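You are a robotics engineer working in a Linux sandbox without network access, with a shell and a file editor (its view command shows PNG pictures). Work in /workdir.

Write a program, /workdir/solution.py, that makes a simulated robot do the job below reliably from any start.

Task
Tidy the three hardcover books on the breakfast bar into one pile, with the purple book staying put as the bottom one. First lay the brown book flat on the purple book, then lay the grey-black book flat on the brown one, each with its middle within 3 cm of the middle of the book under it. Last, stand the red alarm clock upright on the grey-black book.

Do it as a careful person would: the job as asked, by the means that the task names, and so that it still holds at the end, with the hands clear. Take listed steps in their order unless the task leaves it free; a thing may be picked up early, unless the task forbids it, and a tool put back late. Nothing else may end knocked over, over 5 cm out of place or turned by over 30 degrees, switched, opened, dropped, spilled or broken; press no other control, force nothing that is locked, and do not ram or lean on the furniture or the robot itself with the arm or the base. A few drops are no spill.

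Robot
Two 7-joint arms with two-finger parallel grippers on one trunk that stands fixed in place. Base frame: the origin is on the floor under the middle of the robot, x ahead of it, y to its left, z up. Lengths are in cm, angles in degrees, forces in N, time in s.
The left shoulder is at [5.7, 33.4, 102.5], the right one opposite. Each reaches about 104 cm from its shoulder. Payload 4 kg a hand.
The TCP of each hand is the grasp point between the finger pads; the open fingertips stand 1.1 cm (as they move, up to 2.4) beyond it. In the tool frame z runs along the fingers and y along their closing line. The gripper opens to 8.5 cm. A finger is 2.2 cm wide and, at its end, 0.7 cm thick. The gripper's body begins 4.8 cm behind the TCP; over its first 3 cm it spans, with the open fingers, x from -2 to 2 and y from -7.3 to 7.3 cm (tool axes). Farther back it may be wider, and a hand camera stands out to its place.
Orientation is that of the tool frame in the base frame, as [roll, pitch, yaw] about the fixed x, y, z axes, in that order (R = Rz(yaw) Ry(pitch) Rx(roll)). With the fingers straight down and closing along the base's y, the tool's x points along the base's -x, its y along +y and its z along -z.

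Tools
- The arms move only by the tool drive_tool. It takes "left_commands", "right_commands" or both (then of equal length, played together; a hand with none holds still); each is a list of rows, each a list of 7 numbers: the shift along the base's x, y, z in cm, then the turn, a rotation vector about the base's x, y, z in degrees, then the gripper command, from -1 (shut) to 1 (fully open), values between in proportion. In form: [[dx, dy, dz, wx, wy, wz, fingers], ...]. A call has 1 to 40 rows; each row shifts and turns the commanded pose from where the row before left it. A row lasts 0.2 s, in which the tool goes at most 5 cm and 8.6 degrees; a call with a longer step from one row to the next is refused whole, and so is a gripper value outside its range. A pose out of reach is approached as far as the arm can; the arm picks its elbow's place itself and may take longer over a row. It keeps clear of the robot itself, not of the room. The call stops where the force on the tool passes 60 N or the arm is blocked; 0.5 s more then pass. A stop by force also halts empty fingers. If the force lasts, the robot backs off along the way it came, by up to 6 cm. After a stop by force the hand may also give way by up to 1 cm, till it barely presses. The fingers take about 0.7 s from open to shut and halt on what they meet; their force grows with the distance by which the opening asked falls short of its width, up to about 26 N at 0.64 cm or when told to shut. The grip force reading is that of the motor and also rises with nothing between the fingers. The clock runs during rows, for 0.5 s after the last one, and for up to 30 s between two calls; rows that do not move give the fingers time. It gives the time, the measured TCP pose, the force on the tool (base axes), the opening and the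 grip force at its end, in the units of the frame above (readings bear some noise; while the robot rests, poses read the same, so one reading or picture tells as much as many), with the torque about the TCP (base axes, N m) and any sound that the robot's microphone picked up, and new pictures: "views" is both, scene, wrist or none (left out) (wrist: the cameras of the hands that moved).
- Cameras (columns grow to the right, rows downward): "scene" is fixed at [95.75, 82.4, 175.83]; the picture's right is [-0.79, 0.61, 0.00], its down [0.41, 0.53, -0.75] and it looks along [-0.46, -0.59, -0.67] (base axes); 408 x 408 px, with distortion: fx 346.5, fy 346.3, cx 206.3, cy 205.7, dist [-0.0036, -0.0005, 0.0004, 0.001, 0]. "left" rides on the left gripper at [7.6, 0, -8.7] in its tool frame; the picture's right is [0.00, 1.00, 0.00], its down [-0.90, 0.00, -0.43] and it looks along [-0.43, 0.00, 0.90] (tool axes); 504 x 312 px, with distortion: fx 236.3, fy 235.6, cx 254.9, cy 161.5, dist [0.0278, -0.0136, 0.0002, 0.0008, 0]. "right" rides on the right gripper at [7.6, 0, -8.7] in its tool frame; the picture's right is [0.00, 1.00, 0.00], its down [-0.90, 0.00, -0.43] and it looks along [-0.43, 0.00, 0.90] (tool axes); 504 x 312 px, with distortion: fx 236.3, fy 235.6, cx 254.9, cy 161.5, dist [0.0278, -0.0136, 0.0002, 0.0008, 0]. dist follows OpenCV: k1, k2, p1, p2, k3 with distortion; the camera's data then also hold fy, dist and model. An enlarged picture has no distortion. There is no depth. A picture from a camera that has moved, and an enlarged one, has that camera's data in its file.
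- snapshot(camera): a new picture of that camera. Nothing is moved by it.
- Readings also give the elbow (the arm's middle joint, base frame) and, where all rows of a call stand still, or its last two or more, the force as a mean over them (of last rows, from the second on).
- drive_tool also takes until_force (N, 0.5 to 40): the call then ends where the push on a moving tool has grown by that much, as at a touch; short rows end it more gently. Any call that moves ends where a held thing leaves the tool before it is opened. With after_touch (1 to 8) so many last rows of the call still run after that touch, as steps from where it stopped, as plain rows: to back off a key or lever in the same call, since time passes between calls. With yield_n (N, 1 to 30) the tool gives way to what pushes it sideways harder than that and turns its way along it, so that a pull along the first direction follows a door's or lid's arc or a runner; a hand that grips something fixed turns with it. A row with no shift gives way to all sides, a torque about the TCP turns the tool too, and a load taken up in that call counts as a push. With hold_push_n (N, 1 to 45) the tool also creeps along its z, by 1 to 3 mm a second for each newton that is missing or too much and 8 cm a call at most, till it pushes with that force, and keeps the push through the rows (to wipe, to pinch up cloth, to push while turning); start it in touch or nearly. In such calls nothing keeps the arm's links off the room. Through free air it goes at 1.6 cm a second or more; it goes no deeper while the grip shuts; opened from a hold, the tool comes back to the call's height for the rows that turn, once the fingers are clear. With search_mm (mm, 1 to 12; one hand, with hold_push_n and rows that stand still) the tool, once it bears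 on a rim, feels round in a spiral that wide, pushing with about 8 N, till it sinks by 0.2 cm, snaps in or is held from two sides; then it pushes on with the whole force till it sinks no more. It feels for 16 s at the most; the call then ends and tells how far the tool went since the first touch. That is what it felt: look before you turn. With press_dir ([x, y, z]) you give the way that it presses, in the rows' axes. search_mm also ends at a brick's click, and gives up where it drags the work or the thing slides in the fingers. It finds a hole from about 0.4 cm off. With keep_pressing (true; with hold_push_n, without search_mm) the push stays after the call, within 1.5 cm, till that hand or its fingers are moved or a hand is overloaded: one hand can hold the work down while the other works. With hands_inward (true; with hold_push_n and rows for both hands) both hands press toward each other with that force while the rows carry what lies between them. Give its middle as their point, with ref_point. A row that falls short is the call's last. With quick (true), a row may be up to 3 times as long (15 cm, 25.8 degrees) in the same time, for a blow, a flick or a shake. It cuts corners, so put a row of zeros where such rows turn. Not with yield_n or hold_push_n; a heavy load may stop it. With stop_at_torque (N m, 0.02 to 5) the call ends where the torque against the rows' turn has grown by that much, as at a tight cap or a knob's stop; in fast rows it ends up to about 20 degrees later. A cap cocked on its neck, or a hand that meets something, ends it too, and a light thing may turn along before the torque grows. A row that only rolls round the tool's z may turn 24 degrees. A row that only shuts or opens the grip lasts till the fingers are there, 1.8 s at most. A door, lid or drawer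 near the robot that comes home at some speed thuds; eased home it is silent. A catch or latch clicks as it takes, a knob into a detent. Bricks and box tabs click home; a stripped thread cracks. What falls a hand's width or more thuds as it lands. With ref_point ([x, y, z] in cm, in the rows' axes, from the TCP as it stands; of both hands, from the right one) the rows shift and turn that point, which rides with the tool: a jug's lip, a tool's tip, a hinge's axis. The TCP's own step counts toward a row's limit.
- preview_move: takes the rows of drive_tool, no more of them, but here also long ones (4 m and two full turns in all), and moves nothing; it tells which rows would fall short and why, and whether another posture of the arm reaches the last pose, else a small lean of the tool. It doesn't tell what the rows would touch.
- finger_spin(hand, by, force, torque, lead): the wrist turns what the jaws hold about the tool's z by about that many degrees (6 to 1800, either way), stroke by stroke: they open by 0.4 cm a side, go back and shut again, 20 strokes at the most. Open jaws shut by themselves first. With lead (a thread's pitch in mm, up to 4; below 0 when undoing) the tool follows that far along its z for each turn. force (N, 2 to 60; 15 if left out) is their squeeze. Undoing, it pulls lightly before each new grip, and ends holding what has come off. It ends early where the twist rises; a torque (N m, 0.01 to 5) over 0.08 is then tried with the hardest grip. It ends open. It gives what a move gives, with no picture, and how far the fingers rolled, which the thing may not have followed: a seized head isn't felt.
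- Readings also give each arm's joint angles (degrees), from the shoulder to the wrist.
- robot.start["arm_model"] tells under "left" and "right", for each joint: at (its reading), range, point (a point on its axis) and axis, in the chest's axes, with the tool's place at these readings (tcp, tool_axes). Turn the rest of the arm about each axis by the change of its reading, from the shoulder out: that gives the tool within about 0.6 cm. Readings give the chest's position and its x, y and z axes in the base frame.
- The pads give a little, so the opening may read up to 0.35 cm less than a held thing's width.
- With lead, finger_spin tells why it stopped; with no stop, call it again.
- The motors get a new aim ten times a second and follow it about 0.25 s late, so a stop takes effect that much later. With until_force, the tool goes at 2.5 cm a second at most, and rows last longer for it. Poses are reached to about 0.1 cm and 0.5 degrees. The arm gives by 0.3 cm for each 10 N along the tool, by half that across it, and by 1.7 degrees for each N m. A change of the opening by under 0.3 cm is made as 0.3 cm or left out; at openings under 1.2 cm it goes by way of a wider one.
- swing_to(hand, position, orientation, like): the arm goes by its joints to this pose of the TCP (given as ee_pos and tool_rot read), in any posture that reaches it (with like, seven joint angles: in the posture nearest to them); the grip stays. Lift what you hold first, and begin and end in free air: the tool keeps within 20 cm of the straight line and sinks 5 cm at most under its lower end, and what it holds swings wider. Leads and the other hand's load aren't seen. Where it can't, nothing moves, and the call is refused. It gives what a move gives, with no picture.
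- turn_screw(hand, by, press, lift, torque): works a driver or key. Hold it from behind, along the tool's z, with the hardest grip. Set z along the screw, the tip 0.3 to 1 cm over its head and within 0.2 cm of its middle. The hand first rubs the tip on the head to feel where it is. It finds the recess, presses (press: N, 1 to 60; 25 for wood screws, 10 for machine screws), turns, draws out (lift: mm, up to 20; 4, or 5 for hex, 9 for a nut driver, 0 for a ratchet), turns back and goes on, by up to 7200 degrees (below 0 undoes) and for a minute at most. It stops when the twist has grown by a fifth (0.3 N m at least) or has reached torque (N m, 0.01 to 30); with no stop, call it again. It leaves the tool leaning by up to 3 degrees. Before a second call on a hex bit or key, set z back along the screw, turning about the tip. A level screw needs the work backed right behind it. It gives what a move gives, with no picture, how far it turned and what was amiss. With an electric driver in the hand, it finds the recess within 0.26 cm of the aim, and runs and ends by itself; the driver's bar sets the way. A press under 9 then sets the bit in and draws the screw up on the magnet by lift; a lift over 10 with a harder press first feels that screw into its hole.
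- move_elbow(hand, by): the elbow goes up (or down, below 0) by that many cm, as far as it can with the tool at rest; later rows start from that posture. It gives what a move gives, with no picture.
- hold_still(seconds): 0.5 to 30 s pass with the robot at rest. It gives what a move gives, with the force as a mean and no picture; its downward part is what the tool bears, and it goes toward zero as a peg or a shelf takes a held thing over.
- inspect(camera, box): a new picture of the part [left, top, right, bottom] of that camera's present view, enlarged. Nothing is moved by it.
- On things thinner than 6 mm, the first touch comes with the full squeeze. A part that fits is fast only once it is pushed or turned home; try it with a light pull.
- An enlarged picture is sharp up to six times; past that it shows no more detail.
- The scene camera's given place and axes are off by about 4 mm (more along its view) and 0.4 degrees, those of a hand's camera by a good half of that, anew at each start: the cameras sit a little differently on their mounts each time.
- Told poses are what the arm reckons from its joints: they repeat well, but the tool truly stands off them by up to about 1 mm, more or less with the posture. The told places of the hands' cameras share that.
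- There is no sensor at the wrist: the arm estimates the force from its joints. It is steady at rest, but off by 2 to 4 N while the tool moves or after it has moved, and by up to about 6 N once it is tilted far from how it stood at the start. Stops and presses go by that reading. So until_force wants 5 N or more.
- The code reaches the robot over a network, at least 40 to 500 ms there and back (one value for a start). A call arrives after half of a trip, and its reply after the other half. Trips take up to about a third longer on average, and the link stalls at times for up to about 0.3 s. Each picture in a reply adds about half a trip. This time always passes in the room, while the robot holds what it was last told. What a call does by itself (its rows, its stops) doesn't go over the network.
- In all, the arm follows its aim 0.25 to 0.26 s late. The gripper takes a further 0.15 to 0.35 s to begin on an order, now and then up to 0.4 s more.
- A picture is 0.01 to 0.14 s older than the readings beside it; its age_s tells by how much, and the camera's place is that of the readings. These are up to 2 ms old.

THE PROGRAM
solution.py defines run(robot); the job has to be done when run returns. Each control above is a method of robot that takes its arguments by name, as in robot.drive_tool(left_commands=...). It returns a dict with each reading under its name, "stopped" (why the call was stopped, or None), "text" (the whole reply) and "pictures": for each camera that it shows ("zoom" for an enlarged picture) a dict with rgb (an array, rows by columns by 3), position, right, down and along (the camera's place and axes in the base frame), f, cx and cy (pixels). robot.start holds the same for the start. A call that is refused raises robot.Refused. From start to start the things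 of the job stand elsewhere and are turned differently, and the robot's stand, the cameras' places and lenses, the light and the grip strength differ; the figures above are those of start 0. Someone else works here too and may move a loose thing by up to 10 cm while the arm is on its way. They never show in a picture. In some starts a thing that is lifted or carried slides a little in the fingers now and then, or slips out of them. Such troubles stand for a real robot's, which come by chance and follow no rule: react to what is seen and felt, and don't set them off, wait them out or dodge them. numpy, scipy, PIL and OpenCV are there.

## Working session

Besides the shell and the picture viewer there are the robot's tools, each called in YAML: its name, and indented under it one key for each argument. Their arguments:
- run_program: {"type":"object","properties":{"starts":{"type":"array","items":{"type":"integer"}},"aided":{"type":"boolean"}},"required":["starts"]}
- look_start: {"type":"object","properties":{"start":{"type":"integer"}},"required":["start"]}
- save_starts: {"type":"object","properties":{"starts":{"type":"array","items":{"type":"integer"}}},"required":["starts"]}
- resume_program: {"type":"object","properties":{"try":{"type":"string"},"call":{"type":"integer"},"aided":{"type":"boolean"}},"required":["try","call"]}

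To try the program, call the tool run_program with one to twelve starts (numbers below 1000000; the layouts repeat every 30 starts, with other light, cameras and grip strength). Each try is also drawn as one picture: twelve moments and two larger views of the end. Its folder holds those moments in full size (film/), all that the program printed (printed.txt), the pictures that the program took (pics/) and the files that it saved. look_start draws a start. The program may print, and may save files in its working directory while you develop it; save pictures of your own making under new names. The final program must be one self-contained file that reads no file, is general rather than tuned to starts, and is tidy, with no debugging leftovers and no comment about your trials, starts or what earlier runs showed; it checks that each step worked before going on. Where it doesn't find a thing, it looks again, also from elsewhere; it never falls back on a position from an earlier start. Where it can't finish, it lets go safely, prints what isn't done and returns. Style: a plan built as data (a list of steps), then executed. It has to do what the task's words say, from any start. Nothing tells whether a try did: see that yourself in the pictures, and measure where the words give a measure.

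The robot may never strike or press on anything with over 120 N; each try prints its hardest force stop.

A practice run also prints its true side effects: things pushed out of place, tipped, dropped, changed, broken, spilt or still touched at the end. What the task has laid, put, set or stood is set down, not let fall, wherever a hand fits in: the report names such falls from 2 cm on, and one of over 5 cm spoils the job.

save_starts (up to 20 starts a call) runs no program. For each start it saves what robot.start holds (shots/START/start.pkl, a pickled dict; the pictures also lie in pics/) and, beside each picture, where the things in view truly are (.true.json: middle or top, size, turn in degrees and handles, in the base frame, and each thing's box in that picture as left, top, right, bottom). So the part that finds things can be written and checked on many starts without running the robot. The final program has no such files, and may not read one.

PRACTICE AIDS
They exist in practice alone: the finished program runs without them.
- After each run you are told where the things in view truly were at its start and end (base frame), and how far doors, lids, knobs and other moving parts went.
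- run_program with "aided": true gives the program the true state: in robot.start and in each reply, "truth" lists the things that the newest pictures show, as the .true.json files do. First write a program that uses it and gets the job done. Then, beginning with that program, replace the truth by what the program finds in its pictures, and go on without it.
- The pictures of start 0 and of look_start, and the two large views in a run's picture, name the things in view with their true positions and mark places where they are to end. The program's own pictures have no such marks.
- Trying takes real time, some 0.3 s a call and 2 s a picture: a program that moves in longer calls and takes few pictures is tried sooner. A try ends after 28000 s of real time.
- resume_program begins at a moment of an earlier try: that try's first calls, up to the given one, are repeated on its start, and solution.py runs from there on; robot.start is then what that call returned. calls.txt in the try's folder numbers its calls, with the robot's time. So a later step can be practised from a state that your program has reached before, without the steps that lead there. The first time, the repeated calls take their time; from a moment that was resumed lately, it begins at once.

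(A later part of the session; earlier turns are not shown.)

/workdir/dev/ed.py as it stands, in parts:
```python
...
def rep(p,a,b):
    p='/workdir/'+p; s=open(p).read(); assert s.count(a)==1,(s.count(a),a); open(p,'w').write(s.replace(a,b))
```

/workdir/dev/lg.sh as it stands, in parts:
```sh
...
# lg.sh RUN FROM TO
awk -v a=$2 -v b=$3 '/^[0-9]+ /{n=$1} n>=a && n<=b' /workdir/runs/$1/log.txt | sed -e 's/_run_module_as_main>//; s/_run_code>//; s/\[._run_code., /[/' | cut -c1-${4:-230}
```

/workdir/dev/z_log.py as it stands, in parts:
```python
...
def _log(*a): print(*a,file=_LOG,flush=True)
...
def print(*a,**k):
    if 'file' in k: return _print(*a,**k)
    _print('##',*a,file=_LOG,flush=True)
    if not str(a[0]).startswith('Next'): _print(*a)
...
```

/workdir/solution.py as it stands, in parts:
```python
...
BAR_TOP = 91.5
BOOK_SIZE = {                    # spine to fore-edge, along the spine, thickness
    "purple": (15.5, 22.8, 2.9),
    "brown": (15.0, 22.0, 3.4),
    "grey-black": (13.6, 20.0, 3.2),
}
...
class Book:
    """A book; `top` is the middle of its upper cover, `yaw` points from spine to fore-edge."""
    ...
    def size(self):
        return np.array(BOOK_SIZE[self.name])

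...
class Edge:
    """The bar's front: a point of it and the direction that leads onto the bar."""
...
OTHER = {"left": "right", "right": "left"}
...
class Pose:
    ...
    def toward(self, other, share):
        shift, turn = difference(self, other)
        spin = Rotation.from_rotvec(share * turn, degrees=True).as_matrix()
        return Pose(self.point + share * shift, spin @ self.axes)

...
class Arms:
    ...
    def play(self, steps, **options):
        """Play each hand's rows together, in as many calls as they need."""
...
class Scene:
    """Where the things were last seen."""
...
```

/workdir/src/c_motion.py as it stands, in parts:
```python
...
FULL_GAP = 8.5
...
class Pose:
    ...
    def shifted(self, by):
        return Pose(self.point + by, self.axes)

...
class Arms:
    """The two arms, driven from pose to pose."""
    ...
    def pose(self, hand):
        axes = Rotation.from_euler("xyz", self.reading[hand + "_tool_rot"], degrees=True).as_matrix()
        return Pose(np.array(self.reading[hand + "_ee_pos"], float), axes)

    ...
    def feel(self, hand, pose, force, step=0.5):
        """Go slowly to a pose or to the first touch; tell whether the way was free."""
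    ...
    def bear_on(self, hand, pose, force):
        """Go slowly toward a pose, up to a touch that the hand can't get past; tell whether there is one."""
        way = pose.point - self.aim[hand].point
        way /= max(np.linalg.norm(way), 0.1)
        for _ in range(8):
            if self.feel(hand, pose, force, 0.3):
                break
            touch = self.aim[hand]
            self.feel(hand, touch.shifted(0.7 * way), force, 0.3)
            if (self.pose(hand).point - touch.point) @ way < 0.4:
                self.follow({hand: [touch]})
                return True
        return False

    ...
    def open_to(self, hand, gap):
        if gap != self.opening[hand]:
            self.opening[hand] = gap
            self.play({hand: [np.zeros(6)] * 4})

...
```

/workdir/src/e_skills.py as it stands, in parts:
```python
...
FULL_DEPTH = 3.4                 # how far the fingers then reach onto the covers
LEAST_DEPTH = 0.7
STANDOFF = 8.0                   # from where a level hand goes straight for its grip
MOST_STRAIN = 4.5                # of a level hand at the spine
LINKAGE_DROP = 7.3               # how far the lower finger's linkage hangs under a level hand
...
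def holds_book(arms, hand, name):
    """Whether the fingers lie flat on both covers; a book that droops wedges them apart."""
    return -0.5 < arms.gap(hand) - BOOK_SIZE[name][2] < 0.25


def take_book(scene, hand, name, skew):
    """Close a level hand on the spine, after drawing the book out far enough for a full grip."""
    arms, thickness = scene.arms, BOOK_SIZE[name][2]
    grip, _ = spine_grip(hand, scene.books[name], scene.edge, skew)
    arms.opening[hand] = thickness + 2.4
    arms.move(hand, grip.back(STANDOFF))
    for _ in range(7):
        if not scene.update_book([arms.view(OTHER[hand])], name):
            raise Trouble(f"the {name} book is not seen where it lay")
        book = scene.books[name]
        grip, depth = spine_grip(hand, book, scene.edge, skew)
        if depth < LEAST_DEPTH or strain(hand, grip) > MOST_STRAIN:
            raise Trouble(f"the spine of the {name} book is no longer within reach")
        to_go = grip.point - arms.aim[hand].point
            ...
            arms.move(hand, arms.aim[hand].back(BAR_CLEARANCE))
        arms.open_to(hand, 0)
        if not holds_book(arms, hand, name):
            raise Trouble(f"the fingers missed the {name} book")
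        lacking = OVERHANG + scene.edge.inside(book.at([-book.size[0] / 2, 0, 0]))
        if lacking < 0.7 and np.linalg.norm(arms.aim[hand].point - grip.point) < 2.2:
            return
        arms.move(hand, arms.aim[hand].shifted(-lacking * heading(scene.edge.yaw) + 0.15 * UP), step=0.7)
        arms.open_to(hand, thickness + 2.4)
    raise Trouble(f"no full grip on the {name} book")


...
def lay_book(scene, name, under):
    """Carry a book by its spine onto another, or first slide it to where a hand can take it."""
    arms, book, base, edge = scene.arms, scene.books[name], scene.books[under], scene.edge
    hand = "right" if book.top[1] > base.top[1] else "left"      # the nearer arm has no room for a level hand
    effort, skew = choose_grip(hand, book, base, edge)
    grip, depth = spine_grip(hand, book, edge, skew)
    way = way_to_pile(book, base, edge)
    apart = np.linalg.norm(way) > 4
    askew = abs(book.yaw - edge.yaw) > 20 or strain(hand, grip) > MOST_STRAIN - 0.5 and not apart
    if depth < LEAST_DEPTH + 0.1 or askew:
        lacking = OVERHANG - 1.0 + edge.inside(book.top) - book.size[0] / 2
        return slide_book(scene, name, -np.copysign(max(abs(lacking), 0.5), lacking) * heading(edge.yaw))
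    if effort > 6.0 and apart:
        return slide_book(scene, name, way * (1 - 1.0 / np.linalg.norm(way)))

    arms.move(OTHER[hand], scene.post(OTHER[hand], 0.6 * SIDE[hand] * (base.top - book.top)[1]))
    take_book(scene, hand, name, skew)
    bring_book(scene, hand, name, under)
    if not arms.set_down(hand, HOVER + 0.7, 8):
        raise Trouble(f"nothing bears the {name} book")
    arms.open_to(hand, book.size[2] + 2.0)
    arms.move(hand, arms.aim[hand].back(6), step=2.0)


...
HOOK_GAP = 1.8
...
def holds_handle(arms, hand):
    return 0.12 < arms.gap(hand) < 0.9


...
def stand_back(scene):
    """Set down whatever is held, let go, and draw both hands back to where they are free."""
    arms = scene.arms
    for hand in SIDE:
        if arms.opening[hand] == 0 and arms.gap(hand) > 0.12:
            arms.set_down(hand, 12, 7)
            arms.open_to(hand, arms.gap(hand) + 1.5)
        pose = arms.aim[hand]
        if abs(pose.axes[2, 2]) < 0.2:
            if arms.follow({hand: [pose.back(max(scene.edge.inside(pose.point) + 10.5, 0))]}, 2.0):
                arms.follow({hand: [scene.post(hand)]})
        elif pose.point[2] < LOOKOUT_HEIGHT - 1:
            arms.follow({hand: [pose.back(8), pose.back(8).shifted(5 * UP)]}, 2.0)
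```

```bash
cd /workdir; grep -B14 -A16 "slipped" runs/048_start131/log.txt | sed -e 's/ q=\[[^]]*\]//' | cut -c1-200; for s in 186 122 41; do echo == $s; grep -B5 -A12 "slipped" runs/048_start$s/log.txt | sed -e 's/ q=\[[^]]*\]//' | cut -c1-170 | grep "carry\|TRUTH\|set_down"; done
```

```text
      book brown True [66.53 24.76 94.9 ] -0.2 err [-0.27  0.26  0.  ]
15 t=36.7 lay_book>take_book>move right n=2 p=[54.4, 24.86, 93.26] r=[90.2, 0.1, 89.8] F=[-0.3, 4.1, 1.2] gap=5.84 
16 snap left ['lay_book', 'take_book', 'view'] 
      book brown True [66.53 24.75 94.9 ] -0.3 err [-0.27  0.25  0.  ]
17 t=41.0 take_book>bear_on>feel right n=14 p=[58.52, 24.79, 93.25] r=[90.2, 0.1, 89.8] F=[1.0, 3.8, 2.9] gap=5.84 
18 t=43.5 lay_book>take_book>open_to right n=4 p=[58.49, 24.87, 93.22] r=[90.2, 0.1, 89.8] F=[0.0, 4.2, 0.3] gap=3.36 
19 t=45.2 lay_book>take_book>move right n=3 p=[56.65, 24.9, 93.33] r=[90.6, 0.1, 89.8] F=[1.8, 2.8, 0.1] gap=3.36 
20 t=47.2 lay_book>take_book>open_to right n=4 p=[56.62, 24.9, 93.4] r=[90.1, 0.1, 89.8] F=[0.3, 3.4, 0.7] gap=5.8 
21 snap left ['lay_book', 'take_book', 'view'] TRUTH brown=[65.0, 24.5, 93.2] yaw-26.0 tilt90 z[91.5, 94.9]
      book brown True [64.68 24.78 94.9 ] -0.3 err [-0.32  0.28  0.  ]
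22 t=50.1 take_book>bear_on>feel right n=7 p=[58.47, 24.87, 93.25] r=[90.1, 0.2, 89.8] F=[-1.0, 3.5, 0.8] gap=5.8 
23 t=52.4 lay_book>take_book>open_to right n=4 p=[58.43, 24.9, 93.21] r=[90.2, 0.1, 89.8] F=[-0.6, 4.4, 1.0] gap=3.36 
24 t=53.7 <genexpr>>carry>move right n=2 p=[58.46, 24.83, 95.69] r=[90.6, -0.1, 89.8] F=[1.3, 4.8, -6.4] gap=3.36 
25 t=55.7 <genexpr>>carry>move right n=2 p=[58.48, 24.86, 98.22] r=[90.2, 0.1, 89.7] F=[-0.5, 3.9, -7.2] gap=4.16 
## Trouble: the brown book has slipped in the fingers
26 t=59.6 set_down>bear_on>feel right n=40 p=[58.49, 24.87, 94.27] r=[89.7, 0.1, 89.7] F=[-0.2, 4.0, -5.9] gap=3.49 STOP  the force on the tool changed by as much as 
27 t=61.1 set_down>bear_on>feel right n=3 p=[58.46, 24.93, 93.87] r=[89.3, 0.1, 89.7] F=[-0.8, 2.8, -2.3] gap=3.44 
28 t=62.3 stand_back>set_down>bear_on right n=1 p=[58.49, 24.91, 94.3] r=[90.3, 0.3, 89.7] F=[1.6, 3.0, -5.7] gap=3.44 
29 t=64.4 stand_back>open_to right n=4 p=[58.56, 24.83, 94.37] r=[90.0, 0.0, 89.7] F=[1.1, 2.8, -2.1] gap=5.04 
30 t=66.0 stand_back right n=4 p=[50.77, 24.91, 94.39] r=[90.1, 0.0, 89.9] F=[-0.4, 4.2, -1.8] gap=5.04 
31 t=70.5 stand_back right n=14 p=[58.21, -21.82, 123.94] r=[179.8, -30.3, 0.1] F=[2.5, 2.8, 1.5] gap=5.0 
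      >> heard: thud
32 t=72.8 survey>views_from>take_posts left n=1 p=[58.07, 18.0, 124.0] r=[-180.0, -29.8, 0.1] F=[-0.8, 0.2, 0.0] gap=8.53 
32 t=72.8 survey>views_from>take_posts right n=1 p=[58.02, -21.99, 124.12] r=[179.9, -29.8, 0.1] F=[0.4, 2.8, -0.4] gap=8.48 
33 snap left ['survey', 'views_from', 'view'] TRUTH brown=[48.4, 12.9, 1.7] yaw-83.0 tilt90 z[0.0, 3.4]
34 snap right ['survey', 'views_from', 'view'] 
      clock True [ 80.38 -18.09  91.5 ] [-62.82   0.59   1.  ] err (array([0.08, 0.31, 0.1 ]), 2)
      book grey-black True [ 65.65 -31.41  94.7 ] -0.3 err [-0.35  0.59  0.  ]
      book brown False [64.68 24.78 99.8 ] -0.3 err [16.28 11.88 96.4 ]
      book purple True [66.3  -1.97 94.4 ] -0.3 err [-0.2   0.43 -0.05]
35 t=76.9 survey>views_from>take_posts left n=3 p=[58.04, 28.12, 124.02] r=[179.8, -45.1, 0.0] F=[1.1, 0.4, 0.0] gap=8.53 
== 186
45 t=76.5 <genexpr>>carry>move right n=1 p=[58.13, 36.49, 93.57] r=[91.2, -0.1, 109.1] F=[-0.6, 0.2, -8.1] gap=3.36 
46 t=77.7 <genexpr>>carry>move right n=3 p=[58.22, 32.58, 94.62] r=[90.5, 0.0, 109.4] F=[-0.2, 0.0, -7.0] gap=3.6 
47 t=78.4 <genexpr>>carry>move right n=1 p=[58.2, 32.5, 95.72] r=[90.1, 0.1, 109.2] F=[-2.2, -0.5, -9.7] gap=3.88 
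48 t=81.3 set_down>bear_on>feel right n=40 p=[58.21, 32.52, 93.22] r=[89.1, 0.3, 109.2] F=[-0.9, 0.0, -2.7] gap=3.36 STOP  the force on the tool changed by as much as 
49 t=82.8 set_down>bear_on>feel right n=3 p=[58.21, 32.53, 93.21] r=[89.1, 0.3, 109.2] F=[0.0, -0.8, -2.7] gap=3.36 STOP  the force on the tool changed by as much as 
50 t=83.6 stand_back>set_down>bear_on right n=1 p=[58.21, 32.52, 93.22] r=[89.2, 0.3, 109.2] F=[-0.6, -0.9, -4.2] gap=3.36 
55 snap left ['survey', 'views_from', 'view'] TRUTH brown=[65.2, 32.9, 93.2] yaw-26.0 tilt90 z[91.5, 94.9]
== 122
21 snap left ['lay_book', 'take_book', 'view'] TRUTH brown=[64.5, 29.5, 93.2] yaw-22.0 tilt90 z[91.5, 94.9]
24 t=49.7 <genexpr>>carry>move right n=2 p=[58.6, 29.51, 95.65] r=[90.6, -0.1, 100.4] F=[-4.7, 2.5, -7.8] gap=3.67 
25 t=52.7 set_down>bear_on>feel right n=40 p=[58.62, 29.54, 93.1] r=[89.3, 0.1, 100.3] F=[-4.2, 2.0, -2.3] gap=3.37 STOP  the force on the tool changed by as much as 
26 t=54.2 set_down>bear_on>feel right n=3 p=[58.62, 29.54, 93.08] r=[89.2, 0.1, 100.3] F=[-4.1, 2.3, 0.0] gap=3.37 STOP  the force on the tool changed by as much as 
27 t=55.1 stand_back>set_down>bear_on right n=1 p=[58.61, 29.54, 93.09] r=[89.4, 0.1, 100.3] F=[-4.0, 3.1, -0.8] gap=3.37 
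32 snap left ['survey', 'views_from', 'view'] TRUTH brown=[64.7, 29.5, 93.2] yaw-24.0 tilt90 z[91.5, 94.9]
== 41
64 t=106.4 <genexpr>>carry>move left n=1 p=[58.22, -31.81, 93.91] r=[-90.4, -0.2, -99.5] F=[-4.9, 1.3, -3.1] gap=3.4 
65 t=107.2 <genexpr>>carry>move left n=1 p=[58.29, -30.68, 94.63] r=[-90.5, -0.2, -99.6] F=[-3.4, 1.5, -3.8] gap=3.48 
66 t=109.5 set_down>bear_on>feel left n=40 p=[58.29, -30.7, 93.07] r=[-89.4, 0.0, -99.4] F=[-2.3, 1.7, -1.9] gap=3.16 STOP  the force on the tool changed by as much as 
67 t=111.0 set_down>bear_on>feel left n=3 p=[58.27, -30.67, 93.06] r=[-89.2, 0.0, -99.7] F=[-2.2, 0.6, -0.7] gap=3.16 STOP  the force on the tool changed by as much as 
68 t=111.8 stand_back>set_down>bear_on left n=1 p=[58.28, -30.67, 93.07] r=[-89.5, -0.1, -99.7] F=[-2.3, 1.3, 1.0] gap=3.16 
73 snap left ['survey', 'views_from', 'view'] TRUTH grey-black=[64.2, -30.9, 93.1] yaw0.0 tilt90 z[91.5, 94.7]
```

```bash
cd /workdir; cat > dev/conf.py <<'E'
import re,glob,numpy as np,sys,collections
rows=[]
for f in sorted(sum((glob.glob('/workdir/runs/'+a+'/log.txt') for a in sys.argv[1:]),[])):
    L=[l for l in open(f).read().split('\n') if re.match(r'\d+ t=',l)]
    def P(l): return np.array(re.search(r' p=\[(.*?)\]',l)[1].split(','),float)
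    def F(l): return np.array(re.search(r' F=\[(.*?)\]',l)[1].split(','),float)
    for i in range(1,len(L)-1):
        a,b,c=L[i-1],L[i],L[i+1]
        if 'bear_on>feel' in a and 'STOP' in a and 'bear_on>feel' in b and re.search(r' n=[1-4] ',b) and not('bear_on>feel' in L[i-2] and 'STOP' in L[i-2] and 'bear_on>feel' not in L[i-3] and False):
            gap=float(re.search(r'gap=([\d.]+)',b)[1]); z=P(a)[2]
            kind='take' if 'take_book' in a else 'clock' if gap<1 else 'bar' if z<95.2 else 'brown' if gap>3.28 and z<97.5 else 'grey' if z>98.5 else 'other'
            rows.append((kind,f.split('/')[-2],b.split()[0],round(z,2),round(float(np.linalg.norm(P(b)-P(a))),2),'STOP' in b,c.split()[2].split('>')[-1],F(a)[2],F(b)[2],gap))
for k in ('take','clock','bar','brown','grey','other'):
    R=[r for r in rows if r[0]==k]
    if not R: continue
    ok=[r for r in R if r[6]=='bear_on']
    print(k,len(R),'accepted',len(ok),'z',ok and np.percentile([r[3] for r in ok],[0,50,95,100]),'adv',ok and np.percentile([r[4] for r in ok],[50,95,100]),'unstopped accepted',sum(not r[5] for r in ok))
    for r in R:
        if r[6]!='bear_on' or not r[5] or r[4]>0.22: print('    ',*r[1:])
E
python dev/conf.py '03[3-7]_*' '04[2468]_*'
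```

```text
clock 101 accepted 100 z [ 95.79 116.46 116.69 116.77] adv [0.05   0.1105 0.34  ] unstopped accepted 1
     035_start126 68 101.13 0.81 False feel 2.0 2.1 0.0
     035_start126 70 95.79 0.34 False bear_on 5.2 8.6 0.0
bar 15 accepted 15 z [93.06  93.14  93.535 94.27 ] adv [0.01  0.151 0.41 ] unstopped accepted 1
     048_start131 27 94.27 0.41 False bear_on -5.9 -2.3 3.44
brown 103 accepted 101 z [95.96 96.1  96.17 96.18] adv [0.05 0.14 0.21] unstopped accepted 4
     033_start49 34 96.72 0.57 False feel -4.5 -3.7 3.34
     033_start90 87 96.09 0.21 False bear_on -2.6 3.9 3.35
     034_start103 34 95.96 0.19 False bear_on -4.3 2.1 3.36
     036_start129 34 96.07 0.19 False bear_on -1.2 5.5 3.37
     046_start208 31 96.66 0.55 False feel -4.6 1.3 3.37
     046_start245 53 96.07 0.11 False bear_on -2.7 4.4 3.36
grey 99 accepted 99 z [99.26  99.37  99.431 99.53 ] adv [0.01 0.04 0.05] unstopped accepted 0
```

```bash
cd /workdir; python - <<'E'
exec(open('/workdir/dev/ed.py').read())
rep('src/c_motion.py','''            self.feel(hand, touch.shifted(0.7 * way), force, 0.3)
            if (self.pose(hand).point - touch.point) @ way < 0.4:
''','''            self.feel(hand, touch.shifted(way), force, 0.3)
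            if (self.pose(hand).point - touch.point) @ way < 0.35:
''')
rep('src/e_skills.py','''BOOK_SIZE[name][2] < 0.25''','''BOOK_SIZE[name][2] < 0.15''')
rep('src/e_skills.py','''LEAST_DEPTH = 0.7
''','''LEAST_DEPTH = 0.7
JAW_PLAY = 2.6                   # how much wider than a book the jaws open
''')
rep('src/e_skills.py','''    arms.opening[hand] = thickness + 2.4
''','''    arms.opening[hand] = thickness + JAW_PLAY
''')
rep('src/e_skills.py','''        arms.open_to(hand, thickness + 2.4)
''','''        arms.open_to(hand, thickness + JAW_PLAY)
''')
rep('src/e_skills.py','''book.size[2] + 2.0)''','''book.size[2] + JAW_PLAY)''')
rep('src/e_skills.py','''            arms.open_to(hand, arms.gap(hand) + 1.5)
''','''            arms.open_to(hand, HOOK_GAP if holds_handle(arms, hand) else min(arms.gap(hand) + JAW_PLAY, FULL_GAP))
''')
E
cat > dev/x7.py <<'E'


def _run(robot):
    scene = Scene(Arms(robot))
    scene.arms.opening["right"] = 0
    scene.edge = Edge(np.array([61.2, 0, BAR_TOP]), 0.0)
    scene.books["purple"] = Book("purple", np.array([66.5, -2.4, 94.4]))
    stand_back(scene)
    robot.snapshot(camera="left")
E
cat src/*.py dev/z_log.py dev/x7.py > solution.py
```

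```text
(no output)
```

resume_program:
  try: "048_start131"
  call: 25
  aided: true

```text
start 131: the program ran to its end; ended at 76 s after 9 calls; force stops 0; side effects: none; picture: runs/049_start131/film.png
truly, at the start (base frame, cm): book middle [66.8, 24.5, 93.2], turned -46.0 degrees; book middle [66.5, -2.4, 93.0], turned 0.0 degrees; book middle [66.0, -32.0, 93.1], turned 0.0 degrees; alarm clock middle [80.3, -18.4, 99.1], turned -65.0 degrees
truly, at the end (base frame, cm): book middle [66.1, 24.6, 93.2], turned -38.0 degrees; book middle [66.5, -2.4, 93.0], turned 0.0 degrees; book middle [66.0, -32.0, 93.1], turned 0.0 degrees; alarm clock middle [80.3, -18.4, 99.1], turned -65.0 degrees
```

```bash
cd /workdir; sed -e 's/ q=\[[^]]*\]//' runs/049_start131/log.txt | cut -c1-260
```

```text
1 t=59.6 set_down>bear_on>feel right n=40 p=[58.49, 24.86, 94.27] r=[89.7, 0.1, 89.7] F=[-0.2, 4.0, -5.9] gap=3.49 STOP  the force on the tool changed by as much as 
2 t=61.3 set_down>bear_on>feel right n=4 p=[58.51, 24.86, 93.43] r=[89.4, 0.1, 89.9] F=[-0.1, 5.8, -2.8] gap=3.4 
3 t=62.9 set_down>bear_on>feel right n=24 p=[58.46, 24.93, 93.16] r=[89.1, -0.1, 89.4] F=[1.0, 2.7, 3.1] gap=3.36 STOP  the force on the tool changed by as much as 
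4 t=64.5 set_down>bear_on>feel right n=4 p=[58.47, 24.94, 93.18] r=[89.4, -0.1, 89.3] F=[-0.4, 4.2, 1.5] gap=3.36 STOP  the force on the tool changed by as much as 
5 t=65.6 stand_back>set_down>bear_on right n=1 p=[58.48, 24.9, 93.18] r=[89.5, 0.0, 89.6] F=[0.1, 4.5, 0.8] gap=3.36 
6 t=68.8 stand_back>open_to right n=4 p=[58.49, 24.84, 93.1] r=[90.0, -0.1, 89.7] F=[1.1, 3.0, 0.8] gap=6.01 
7 t=70.5 stand_back right n=4 p=[50.75, 24.86, 93.16] r=[90.0, -0.2, 89.7] F=[0.9, 3.6, 1.4] gap=6.01 
8 t=75.1 stand_back right n=15 p=[58.26, -22.38, 123.7] r=[179.6, -30.0, 0.2] F=[1.1, 2.8, 0.4] gap=6.01 
9 snap left [] TRUTH brown=[66.1, 24.6, 93.2] yaw-38.0 tilt90 z[91.5, 94.9] purple=[66.5, -2.4, 93.0] yaw0.0 tilt90 z[91.5, 94.4] grey-black=[66.0, -32.0, 93.1] yaw0.0 tilt90 z[91.5, 94.7] clock=[80.3, -18.4, 99.1] yaw-65.0 tilt4 z[91.3, 107.0]
```

```bash
cd /workdir; cat > dev/x8.py <<'E'


# ---- practice only: a loosened grip at a chosen phase of each book's first carry
_carry = carry
_state = {}
_PHASES = [("first", 0.3), ("first", 0.95), ("second", 0.15), ("second", 0.3), ("second", 0.5), ("second", 0.95)]
def carry(scene, hand, name, *path):
    arms = scene.arms
    seed = int(abs(arms.robot.start['left_ee_pos'][0]) * 100)
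    leg, share = _PHASES[(seed + (3 if name == "brown" else 0)) % 6]
    start = arms.aim[hand]
    sideways = abs(path[0].point[1] - start.point[1]) > 2 and start.point[2] > 97.3
    if sideways and name not in _state and leg == ("first" if len(path) == 1 else "second"):
        _state[name] = 1
        _log("#### SLIP", name, leg, share); _print("SLIP", name, leg, share)
        _carry(scene, hand, name, start.toward(path[0], share))
        arms.opening[hand] = BOOK_SIZE[name][2] + 0.5
        arms.play({hand: [np.zeros(6)] * 1})
        arms.opening[hand] = 0
        robot_truth = arms.robot.snapshot(camera=OTHER[hand])
    return _carry(scene, hand, name, *path)
E
cat src/*.py dev/z_log.py dev/x8.py > solution.py
```

```text
(no output)
```

run_program:
  starts: [181,182,183,184,185,188,189,190]
  aided: true

```text
start 181: the program ran to its end; ended at 306 s after 180 calls; force stops 0; side effects: none; picture: runs/050_start181/film.png
truly, at the start (base frame, cm): book middle [66.8, 29.5, 93.2], turned -46.0 degrees; book middle [66.5, 2.6, 93.0], turned 0.0 degrees; book middle [66.0, -27.0, 93.1], turned 0.0 degrees; alarm clock middle [85.5, 11.0, 99.1], turned 89.0 degrees
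truly, at the end (base frame, cm): book middle [66.9, 1.1, 96.1], turned -3.0 degrees; book middle [66.9, 0.9, 93.0], turned -2.0 degrees; book middle [66.7, 1.1, 99.4], turned -4.0 degrees; alarm clock middle [66.4, 1.6, 108.6], turned 87.0 degrees
truly, parts that move: kitchen scale tare button slides from 0 (shut) to 2 (open) mm: -0 at the start, -0 to -0 on the way, -0 at the end; kitchen faucet tap lever turns from 0 (shut) to 40 (open) degrees: -0 at the start, -0 to -0 on the way, -0 at the end
SLIP brown first 0.3
Trouble: the brown book has slipped in the fingers
Trouble: the spine of the grey-black book is no longer within reach
SLIP grey-black second 0.3
Trouble: nothing bears the grey-black book
Done: the books are piled and the clock stands on them.

start 182: the program ran to its end; ended at 384 s after 220 calls; force stops 0; side effects: none; picture: runs/050_start182/film.png
truly, at the start (base frame, cm): book middle [66.8, 29.5, 93.2], turned -46.0 degrees; book middle [66.5, 2.6, 93.0], turned 0.0 degrees; book middle [66.0, -27.0, 93.1], turned 0.0 degrees; alarm clock middle [84.2, -4.7, 99.1], turned 5.0 degrees
truly, at the end (base frame, cm): book middle [67.1, 2.2, 96.1], turned -4.0 degrees; book middle [66.6, 2.1, 93.0], turned -2.0 degrees; book middle [67.2, 2.5, 99.4], turned -5.0 degrees; alarm clock middle [67.9, 2.3, 108.6], turned 49.0 degrees
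truly, parts that move: kitchen scale tare button slides from 0 (shut) to 2 (open) mm: -0 at the start, -0 to -0 on the way, -0 at the end; kitchen faucet tap lever turns from 0 (shut) to 40 (open) degrees: -0 at the start, -0 to -0 on the way, -0 at the end; kitchen faucet spout turns from 0 (shut) to 60 (open) degrees: 40 at the start, 40 to 40 on the way, 40 at the end
Trouble: the spine of the brown book is no longer within reach
SLIP brown first 0.3
Trouble: the brown book has slipped in the fingers
Trouble: the brown book has slipped in the fingers
SLIP grey-black second 0.3
Trouble: nothing bears the grey-black book
Done: the books are piled and the clock stands on them.

start 183: the program ran to its end; ended at 225 s after 143 calls; force stops 0; side effects: none; picture: runs/050_start183/film.png
truly, at the start (base frame, cm): book middle [66.8, 34.5, 93.2], turned -46.0 degrees; book middle [66.5, 7.6, 93.0], turned 0.0 degrees; book middle [66.0, -22.0, 93.1], turned 0.0 degrees; alarm clock middle [84.2, 12.9, 99.1], turned 61.0 degrees
truly, at the end (base frame, cm): book middle [66.3, 7.8, 96.1], turned 2.0 degrees; book middle [66.5, 7.6, 93.0], turned 0.0 degrees; book middle [66.0, 7.3, 99.4], turned 2.0 degrees; alarm clock middle [65.8, 7.2, 108.6], turned 59.0 degrees
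truly, parts that move: kitchen scale tare button slides from 0 (shut) to 2 (open) mm: -0 at the start, -0 to -0 on the way, -0 at the end; kitchen faucet tap lever turns from 0 (shut) to 40 (open) degrees: -0 at the start, -0 to -0 on the way, -0 at the end
Trouble: the spine of the brown book is no longer within reach
SLIP brown second 0.95
Trouble: the brown book has slipped in the fingers
SLIP grey-black second 0.15
Done: the books are piled and the clock stands on them.

start 184: the program ran to its end; ended at 276 s after 167 calls; force stops 0; side effects: none; picture: runs/050_start184/film.png
truly, at the start (base frame, cm): book middle [61.8, 24.5, 93.2], turned -46.0 degrees; book middle [61.5, -2.4, 93.0], turned 0.0 degrees; book middle [61.0, -32.0, 93.1], turned 0.0 degrees; alarm clock middle [76.4, 6.3, 99.1], turned -126.0 degrees
truly, at the end (base frame, cm): book middle [61.3, -2.1, 96.1], turned -1.0 degrees; book middle [61.5, -2.4, 93.0], turned -1.0 degrees; book middle [61.3, -2.2, 99.4], turned 0.0 degrees; alarm clock middle [61.6, -2.1, 108.6], turned -123.0 degrees
truly, parts that move: kitchen scale tare button slides from 0 (shut) to 2 (open) mm: -0 at the start, -0 to -0 on the way, -0 at the end
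Trouble: the brown book has slipped in the fingers
SLIP brown first 0.95
Trouble: the brown book has slipped in the fingers
SLIP grey-black second 0.5
Done: the books are piled and the clock stands on them.

start 185: the program ran to its end; ended at 314 s after 181 calls; force stops 0; side effects: none; picture: runs/050_start185/film.png
truly, at the start (base frame, cm): book middle [61.8, 34.5, 93.2], turned -46.0 degrees; book middle [61.5, 7.6, 93.0], turned 0.0 degrees; book middle [61.0, -22.0, 93.1], turned 0.0 degrees; alarm clock middle [75.9, -10.4, 99.1], turned 165.0 degrees
truly, at the end (base frame, cm): book middle [61.9, 6.2, 96.1], turned 4.0 degrees; book middle [61.9, 5.8, 93.0], turned 0.0 degrees; book middle [61.8, 5.3, 99.4], turned 3.0 degrees; alarm clock middle [61.4, 6.0, 108.6], turned 161.0 degrees
truly, parts that move: kitchen scale tare button slides from 0 (shut) to 2 (open) mm: -0 at the start, -0 to -0 on the way, -0 at the end; kitchen faucet tap lever turns from 0 (shut) to 40 (open) degrees: -0 at the start, -0 to -0 on the way, -0 at the end
Trouble: the spine of the brown book is no longer within reach
Trouble: the brown book is not seen where it lay
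SLIP brown first 0.3
Trouble: the brown book has slipped in the fingers
SLIP grey-black second 0.3
Trouble: the grey-black book has slipped in the fingers
Done: the books are piled and the clock stands on them.

start 188: the program ran to its end; ended at 267 s after 165 calls; force stops 0; side effects: none; picture: runs/050_start188/film.png
truly, at the start (base frame, cm): book middle [71.8, 24.5, 93.2], turned -46.0 degrees; book middle [71.5, -2.4, 93.0], turned 0.0 degrees; book middle [71.0, -32.0, 93.1], turned 0.0 degrees; alarm clock middle [90.4, -10.4, 99.1], turned -21.0 degrees
truly, at the end (base frame, cm): book middle [71.6, -1.4, 96.1], turned -6.0 degrees; book middle [71.5, -2.4, 93.0], turned -4.0 degrees; book middle [71.6, -1.7, 99.4], turned -6.0 degrees; alarm clock middle [71.4, -1.7, 108.6], turned -40.0 degrees
truly, parts that move: kitchen scale tare button slides from 0 (shut) to 2 (open) mm: -0 at the start, -0 to -0 on the way, -0 at the end; kitchen faucet tap lever turns from 0 (shut) to 40 (open) degrees: -0 at the start, -0 to -0 on the way, -0 at the end
SLIP brown second 0.3
Trouble: the brown book has slipped in the fingers
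SLIP grey-black first 0.3
Trouble: the grey-black book has slipped in the fingers
Done: the books are piled and the clock stands on them.

start 189: the program ran to its end; ended at 305 s after 177 calls; force stops 0; side effects: none; picture: runs/050_start189/film.png
truly, at the start (base frame, cm): book middle [71.8, 34.5, 93.2], turned -46.0 degrees; book middle [71.5, 7.6, 93.0], turned 0.0 degrees; book middle [71.0, -22.0, 93.1], turned 0.0 degrees; alarm clock middle [86.3, 1.8, 99.1], turned -31.0 degrees
truly, at the end (base frame, cm): book middle [71.4, 7.6, 96.1], turned -1.0 degrees; book middle [71.5, 7.6, 93.0], turned -1.0 degrees; book middle [71.4, 7.7, 99.4], turned -1.0 degrees; alarm clock middle [70.3, 7.6, 108.6], turned -36.0 degrees
truly, parts that move: kitchen scale tare button slides from 0 (shut) to 2 (open) mm: -0 at the start, -0 to -0 on the way, -0 at the end; kitchen faucet tap lever turns from 0 (shut) to 40 (open) degrees: -0 at the start, -0 to -0 on the way, -0 at the end
SLIP brown second 0.3
Trouble: nothing bears the brown book
SLIP grey-black first 0.3
Trouble: the grey-black book has slipped in the fingers
Done: the books are piled and the clock stands on them.

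start 190: the program ran to its end; ended at 193 s after 118 calls; force stops 0; side effects: none; picture: runs/050_start190/film.png
truly, at the start (base frame, cm): book middle [66.8, 29.5, 93.2], turned -46.0 degrees; book middle [66.5, 2.6, 93.0], turned 0.0 degrees; book middle [66.0, -27.0, 93.1], turned 0.0 degrees; alarm clock middle [80.0, -21.9, 99.1], turned 61.0 degrees
truly, at the end (base frame, cm): book middle [66.4, 2.9, 96.1], turned 0.0 degrees; book middle [66.5, 2.6, 93.0], turned -1.0 degrees; book middle [66.5, 2.7, 99.4], turned 0.0 degrees; alarm clock middle [66.4, 2.7, 108.6], turned 64.0 degrees
truly, parts that move: kitchen scale tare button slides from 0 (shut) to 2 (open) mm: -0 at the start, -0 to -0 on the way, -0 at the end
SLIP brown second 0.95
Trouble: the brown book has slipped in the fingers
SLIP grey-black second 0.15
Trouble: the grey-black book has slipped in the fingers
Done: the books are piled and the clock stands on them.
```

```bash
cd /workdir; for s in 181 189; do echo == $s; grep -B20 -A12 "nothing bears" runs/050_start$s/log.txt | sed -e 's/ q=\[[^]]*\]//; s/ the force on the tool changed.*//' | grep -v "      clock\|      book purple\|take_posts" | cut -c1-170; done
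```

```text
== 181
121 t=215.1 lay_book>take_book>open_to left n=4 p=[57.13, -22.61, 93.27] r=[-90.2, 0.0, -90.1] F=[-0.4, 0.3, -0.1] gap=5.84 
122 snap right ['lay_book', 'take_book', 'view'] TRUTH grey-black=[64.1, -22.7, 93.1] yaw0.0 tilt90 z[91.5, 94.7]
      book grey-black True [ 64.02 -22.61  94.7 ] 0.1 err [-0.08  0.09  0.  ]
123 t=217.0 take_book>bear_on>feel left n=5 p=[58.38, -22.58, 93.15] r=[-90.2, 0.0, -90.1] F=[-2.9, 0.7, -0.9] gap=5.84 
124 t=218.8 lay_book>take_book>open_to left n=4 p=[58.38, -22.67, 93.11] r=[-90.2, 0.0, -89.7] F=[-0.9, 1.5, -0.7] gap=3.15 
125 t=220.6 carry>carry>move left n=2 p=[58.38, -22.63, 95.86] r=[-89.9, 0.0, -89.8] F=[0.1, -1.0, -6.9] gap=3.15 
126 t=222.4 carry>carry>move left n=2 p=[58.43, -22.63, 98.52] r=[-89.9, 0.0, -89.8] F=[-0.5, 1.0, -7.0] gap=3.15 
127 t=223.4 carry>carry>move left n=2 p=[58.41, -22.62, 101.35] r=[-89.9, 0.0, -89.8] F=[-2.0, -0.3, -4.7] gap=3.15 
128 snap right ['bring_book', 'aim_book', 'view'] TRUTH grey-black=[64.2, -22.7, 101.4] yaw6.0 tilt90 z[99.7, 103.0]
      book brown True [66.77  1.1  97.8 ] -1.4 err [-0.03 -0.    0.  ]
129 t=225.1 carry>carry>move left n=4 p=[58.44, -16.62, 101.38] r=[-89.9, 0.1, -90.1] F=[-2.1, -0.1, -6.3] gap=3.15 
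#### SLIP grey-black second 0.3
130 t=226.5 carry>carry>move left n=4 p=[58.47, -11.26, 101.41] r=[-90.0, 0.1, -90.2] F=[-0.7, -0.6, -6.9] gap=3.15 
131 t=227.7 lay_book>bring_book>carry left n=1 p=[58.41, -11.31, 101.33] r=[-90.1, 0.2, -90.1] F=[-1.1, 0.5, -4.8] gap=3.74 
132 snap right ['lay_book', 'bring_book', 'carry'] TRUTH grey-black=[64.3, -11.4, 100.4] yaw178.0 tilt90 z[97.8, 103.1]
133 t=231.1 carry>carry>move left n=9 p=[58.36, 1.37, 101.38] r=[-90.8, 0.0, -90.8] F=[-2.3, -0.5, 0.0] gap=3.15 
134 t=232.1 carry>carry>move left n=2 p=[56.25, 1.3, 101.47] r=[-90.7, 0.0, -90.8] F=[-0.7, 0.7, 0.3] gap=3.15 
135 snap right ['bring_book', 'aim_book', 'view'] TRUTH grey-black=[62.3, 1.0, 101.4] yaw-177.0 tilt90 z[99.6, 103.1]
      book brown True [66.77  1.1  97.8 ] -1.4 err [-0.03 -0.    0.  ]
136 t=235.0 set_down>bear_on>feel left n=10 p=[56.27, 1.38, 99.37] r=[-89.5, 0.0, -90.8] F=[-2.4, 1.1, 6.5] gap=3.15 
## Trouble: nothing bears the grey-black book
137 t=236.4 set_down>bear_on>feel left n=40 p=[56.28, 1.38, 99.38] r=[-89.8, 0.0, -90.7] F=[-0.9, 0.3, -0.4] gap=3.15 STOP 
138 t=237.8 set_down>bear_on>feel left n=4 p=[56.28, 1.38, 99.39] r=[-89.8, 0.0, -90.7] F=[0.5, -0.8, -0.4] gap=3.15 STOP 
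139 t=238.6 stand_back>set_down>bear_on left n=1 p=[56.27, 1.38, 99.39] r=[-89.8, 0.0, -90.7] F=[0.5, -0.5, 0.3] gap=3.15 
140 t=241.3 stand_back>open_to left n=4 p=[56.23, 1.35, 99.23] r=[-89.9, 0.0, -91.1] F=[0.4, 0.3, 0.1] gap=5.71 
141 t=242.7 stand_back left n=3 p=[50.64, 1.45, 99.25] r=[-89.9, 0.0, -91.1] F=[-1.4, 1.0, -0.6] gap=5.71 
142 t=246.2 stand_back left n=14 p=[58.25, 21.27, 123.89] r=[-179.9, -29.9, -0.1] F=[0.3, 1.0, -0.7] gap=5.71 
144 snap left ['survey', 'views_from', 'view'] TRUTH grey-black=[62.3, 1.0, 99.4] yaw-1.0 tilt90 z[97.8, 101.0]
145 snap right ['survey', 'views_from', 'view'] 
      book grey-black True [ 62.28   1.16 101.  ] -3.8 err [-0.02  0.16  0.  ]
== 189
32 snap left ['lay_book', 'take_book', 'view'] TRUTH brown=[69.7, 34.5, 93.2] yaw-24.0 tilt90 z[91.5, 94.9]
      book brown True [69.33 34.22 94.9 ] -0.0 err [-0.37 -0.28  0.  ]
33 t=60.8 take_book>bear_on>feel right n=4 p=[62.78, 33.92, 93.28] r=[90.0, 0.2, 115.3] F=[-1.2, -1.6, -0.9] gap=6.05 
34 t=63.5 lay_book>take_book>open_to right n=4 p=[62.76, 33.94, 93.14] r=[90.2, 0.1, 115.2] F=[-1.5, -1.3, -0.5] gap=3.36 
35 t=64.3 carry>carry>move right n=1 p=[62.73, 33.93, 93.78] r=[91.3, 0.0, 115.3] F=[-0.4, -0.6, -10.3] gap=3.36 
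36 t=65.3 carry>carry>move right n=2 p=[62.9, 31.38, 94.97] r=[90.9, -0.1, 115.3] F=[-0.2, -0.2, -6.8] gap=3.36 
37 t=66.1 carry>carry>move right n=1 p=[62.81, 31.29, 95.69] r=[90.4, 0.0, 115.3] F=[-0.7, -0.3, -7.3] gap=3.36 
38 t=67.8 carry>carry>move right n=2 p=[62.81, 31.32, 98.14] r=[90.2, 0.1, 115.3] F=[-1.1, -2.0, -8.4] gap=3.36 
39 snap left ['bring_book', 'aim_book', 'view'] TRUTH brown=[70.1, 32.2, 98.1] yaw-154.0 tilt90 z[96.3, 100.0]
40 t=69.5 carry>carry>move right n=3 p=[62.86, 27.0, 98.26] r=[90.1, 0.0, 115.3] F=[-0.6, -0.9, -8.7] gap=3.36 
#### SLIP brown second 0.3
41 t=71.7 carry>carry>move right n=4 p=[62.88, 20.98, 98.14] r=[90.0, 0.1, 114.6] F=[-0.8, -0.3, -7.3] gap=3.36 
42 t=72.8 lay_book>bring_book>carry right n=1 p=[62.86, 21.0, 98.18] r=[90.4, 0.0, 114.6] F=[0.0, -2.0, -4.7] gap=3.78 
43 snap left ['lay_book', 'bring_book', 'carry'] TRUTH brown=[70.4, 22.1, 97.1] yaw-154.0 tilt86 z[93.4, 100.8]
44 t=75.6 carry>carry>move right n=10 p=[62.96, 6.96, 98.12] r=[90.7, -0.1, 114.3] F=[-1.4, 0.2, -0.3] gap=3.55 
45 t=77.3 carry>carry>move right n=2 p=[60.25, 6.94, 98.16] r=[91.2, 0.0, 114.3] F=[-0.4, -1.5, -2.9] gap=3.55 
46 snap left ['bring_book', 'aim_book', 'view'] TRUTH brown=[67.9, 8.8, 97.4] yaw-164.0 tilt89 z[94.5, 100.2]
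47 t=80.2 set_down>bear_on>feel right n=10 p=[60.21, 7.02, 96.09] r=[89.8, 0.0, 114.3] F=[-2.5, -0.6, 3.0] gap=3.36 
## Trouble: nothing bears the brown book
48 t=81.6 set_down>bear_on>feel right n=40 p=[60.2, 7.02, 96.06] r=[89.5, 0.1, 114.3] F=[-1.6, -1.5, 1.8] gap=3.36 STOP 
49 t=82.9 set_down>bear_on>feel right n=4 p=[60.21, 7.02, 96.07] r=[89.7, 0.0, 114.3] F=[-1.3, -0.6, 1.2] gap=3.36 STOP 
50 t=83.7 stand_back>set_down>bear_on right n=1 p=[60.2, 7.02, 96.06] r=[89.7, 0.1, 114.3] F=[0.2, 1.0, 1.7] gap=3.36 
51 t=86.4 stand_back>open_to right n=4 p=[60.2, 6.97, 95.87] r=[90.1, 0.1, 114.2] F=[-0.5, -0.6, -0.3] gap=6.05 
52 t=87.6 stand_back right n=3 p=[55.96, 5.1, 95.83] r=[90.2, 0.1, 114.3] F=[0.8, -1.6, -0.4] gap=6.05 
53 t=91.6 stand_back right n=15 p=[63.03, -12.45, 123.77] r=[-179.9, -30.0, 0.0] F=[-1.1, -0.2, -0.7] gap=6.05 
55 snap left ['survey', 'views_from', 'view'] TRUTH brown=[67.8, 8.8, 96.1] yaw-2.0 tilt90 z[94.4, 97.8]
56 snap right ['survey', 'views_from', 'view'] 
      book grey-black True [ 70.82 -21.88  94.7 ] 0.0 err [-0.18  0.12  0.  ]
```

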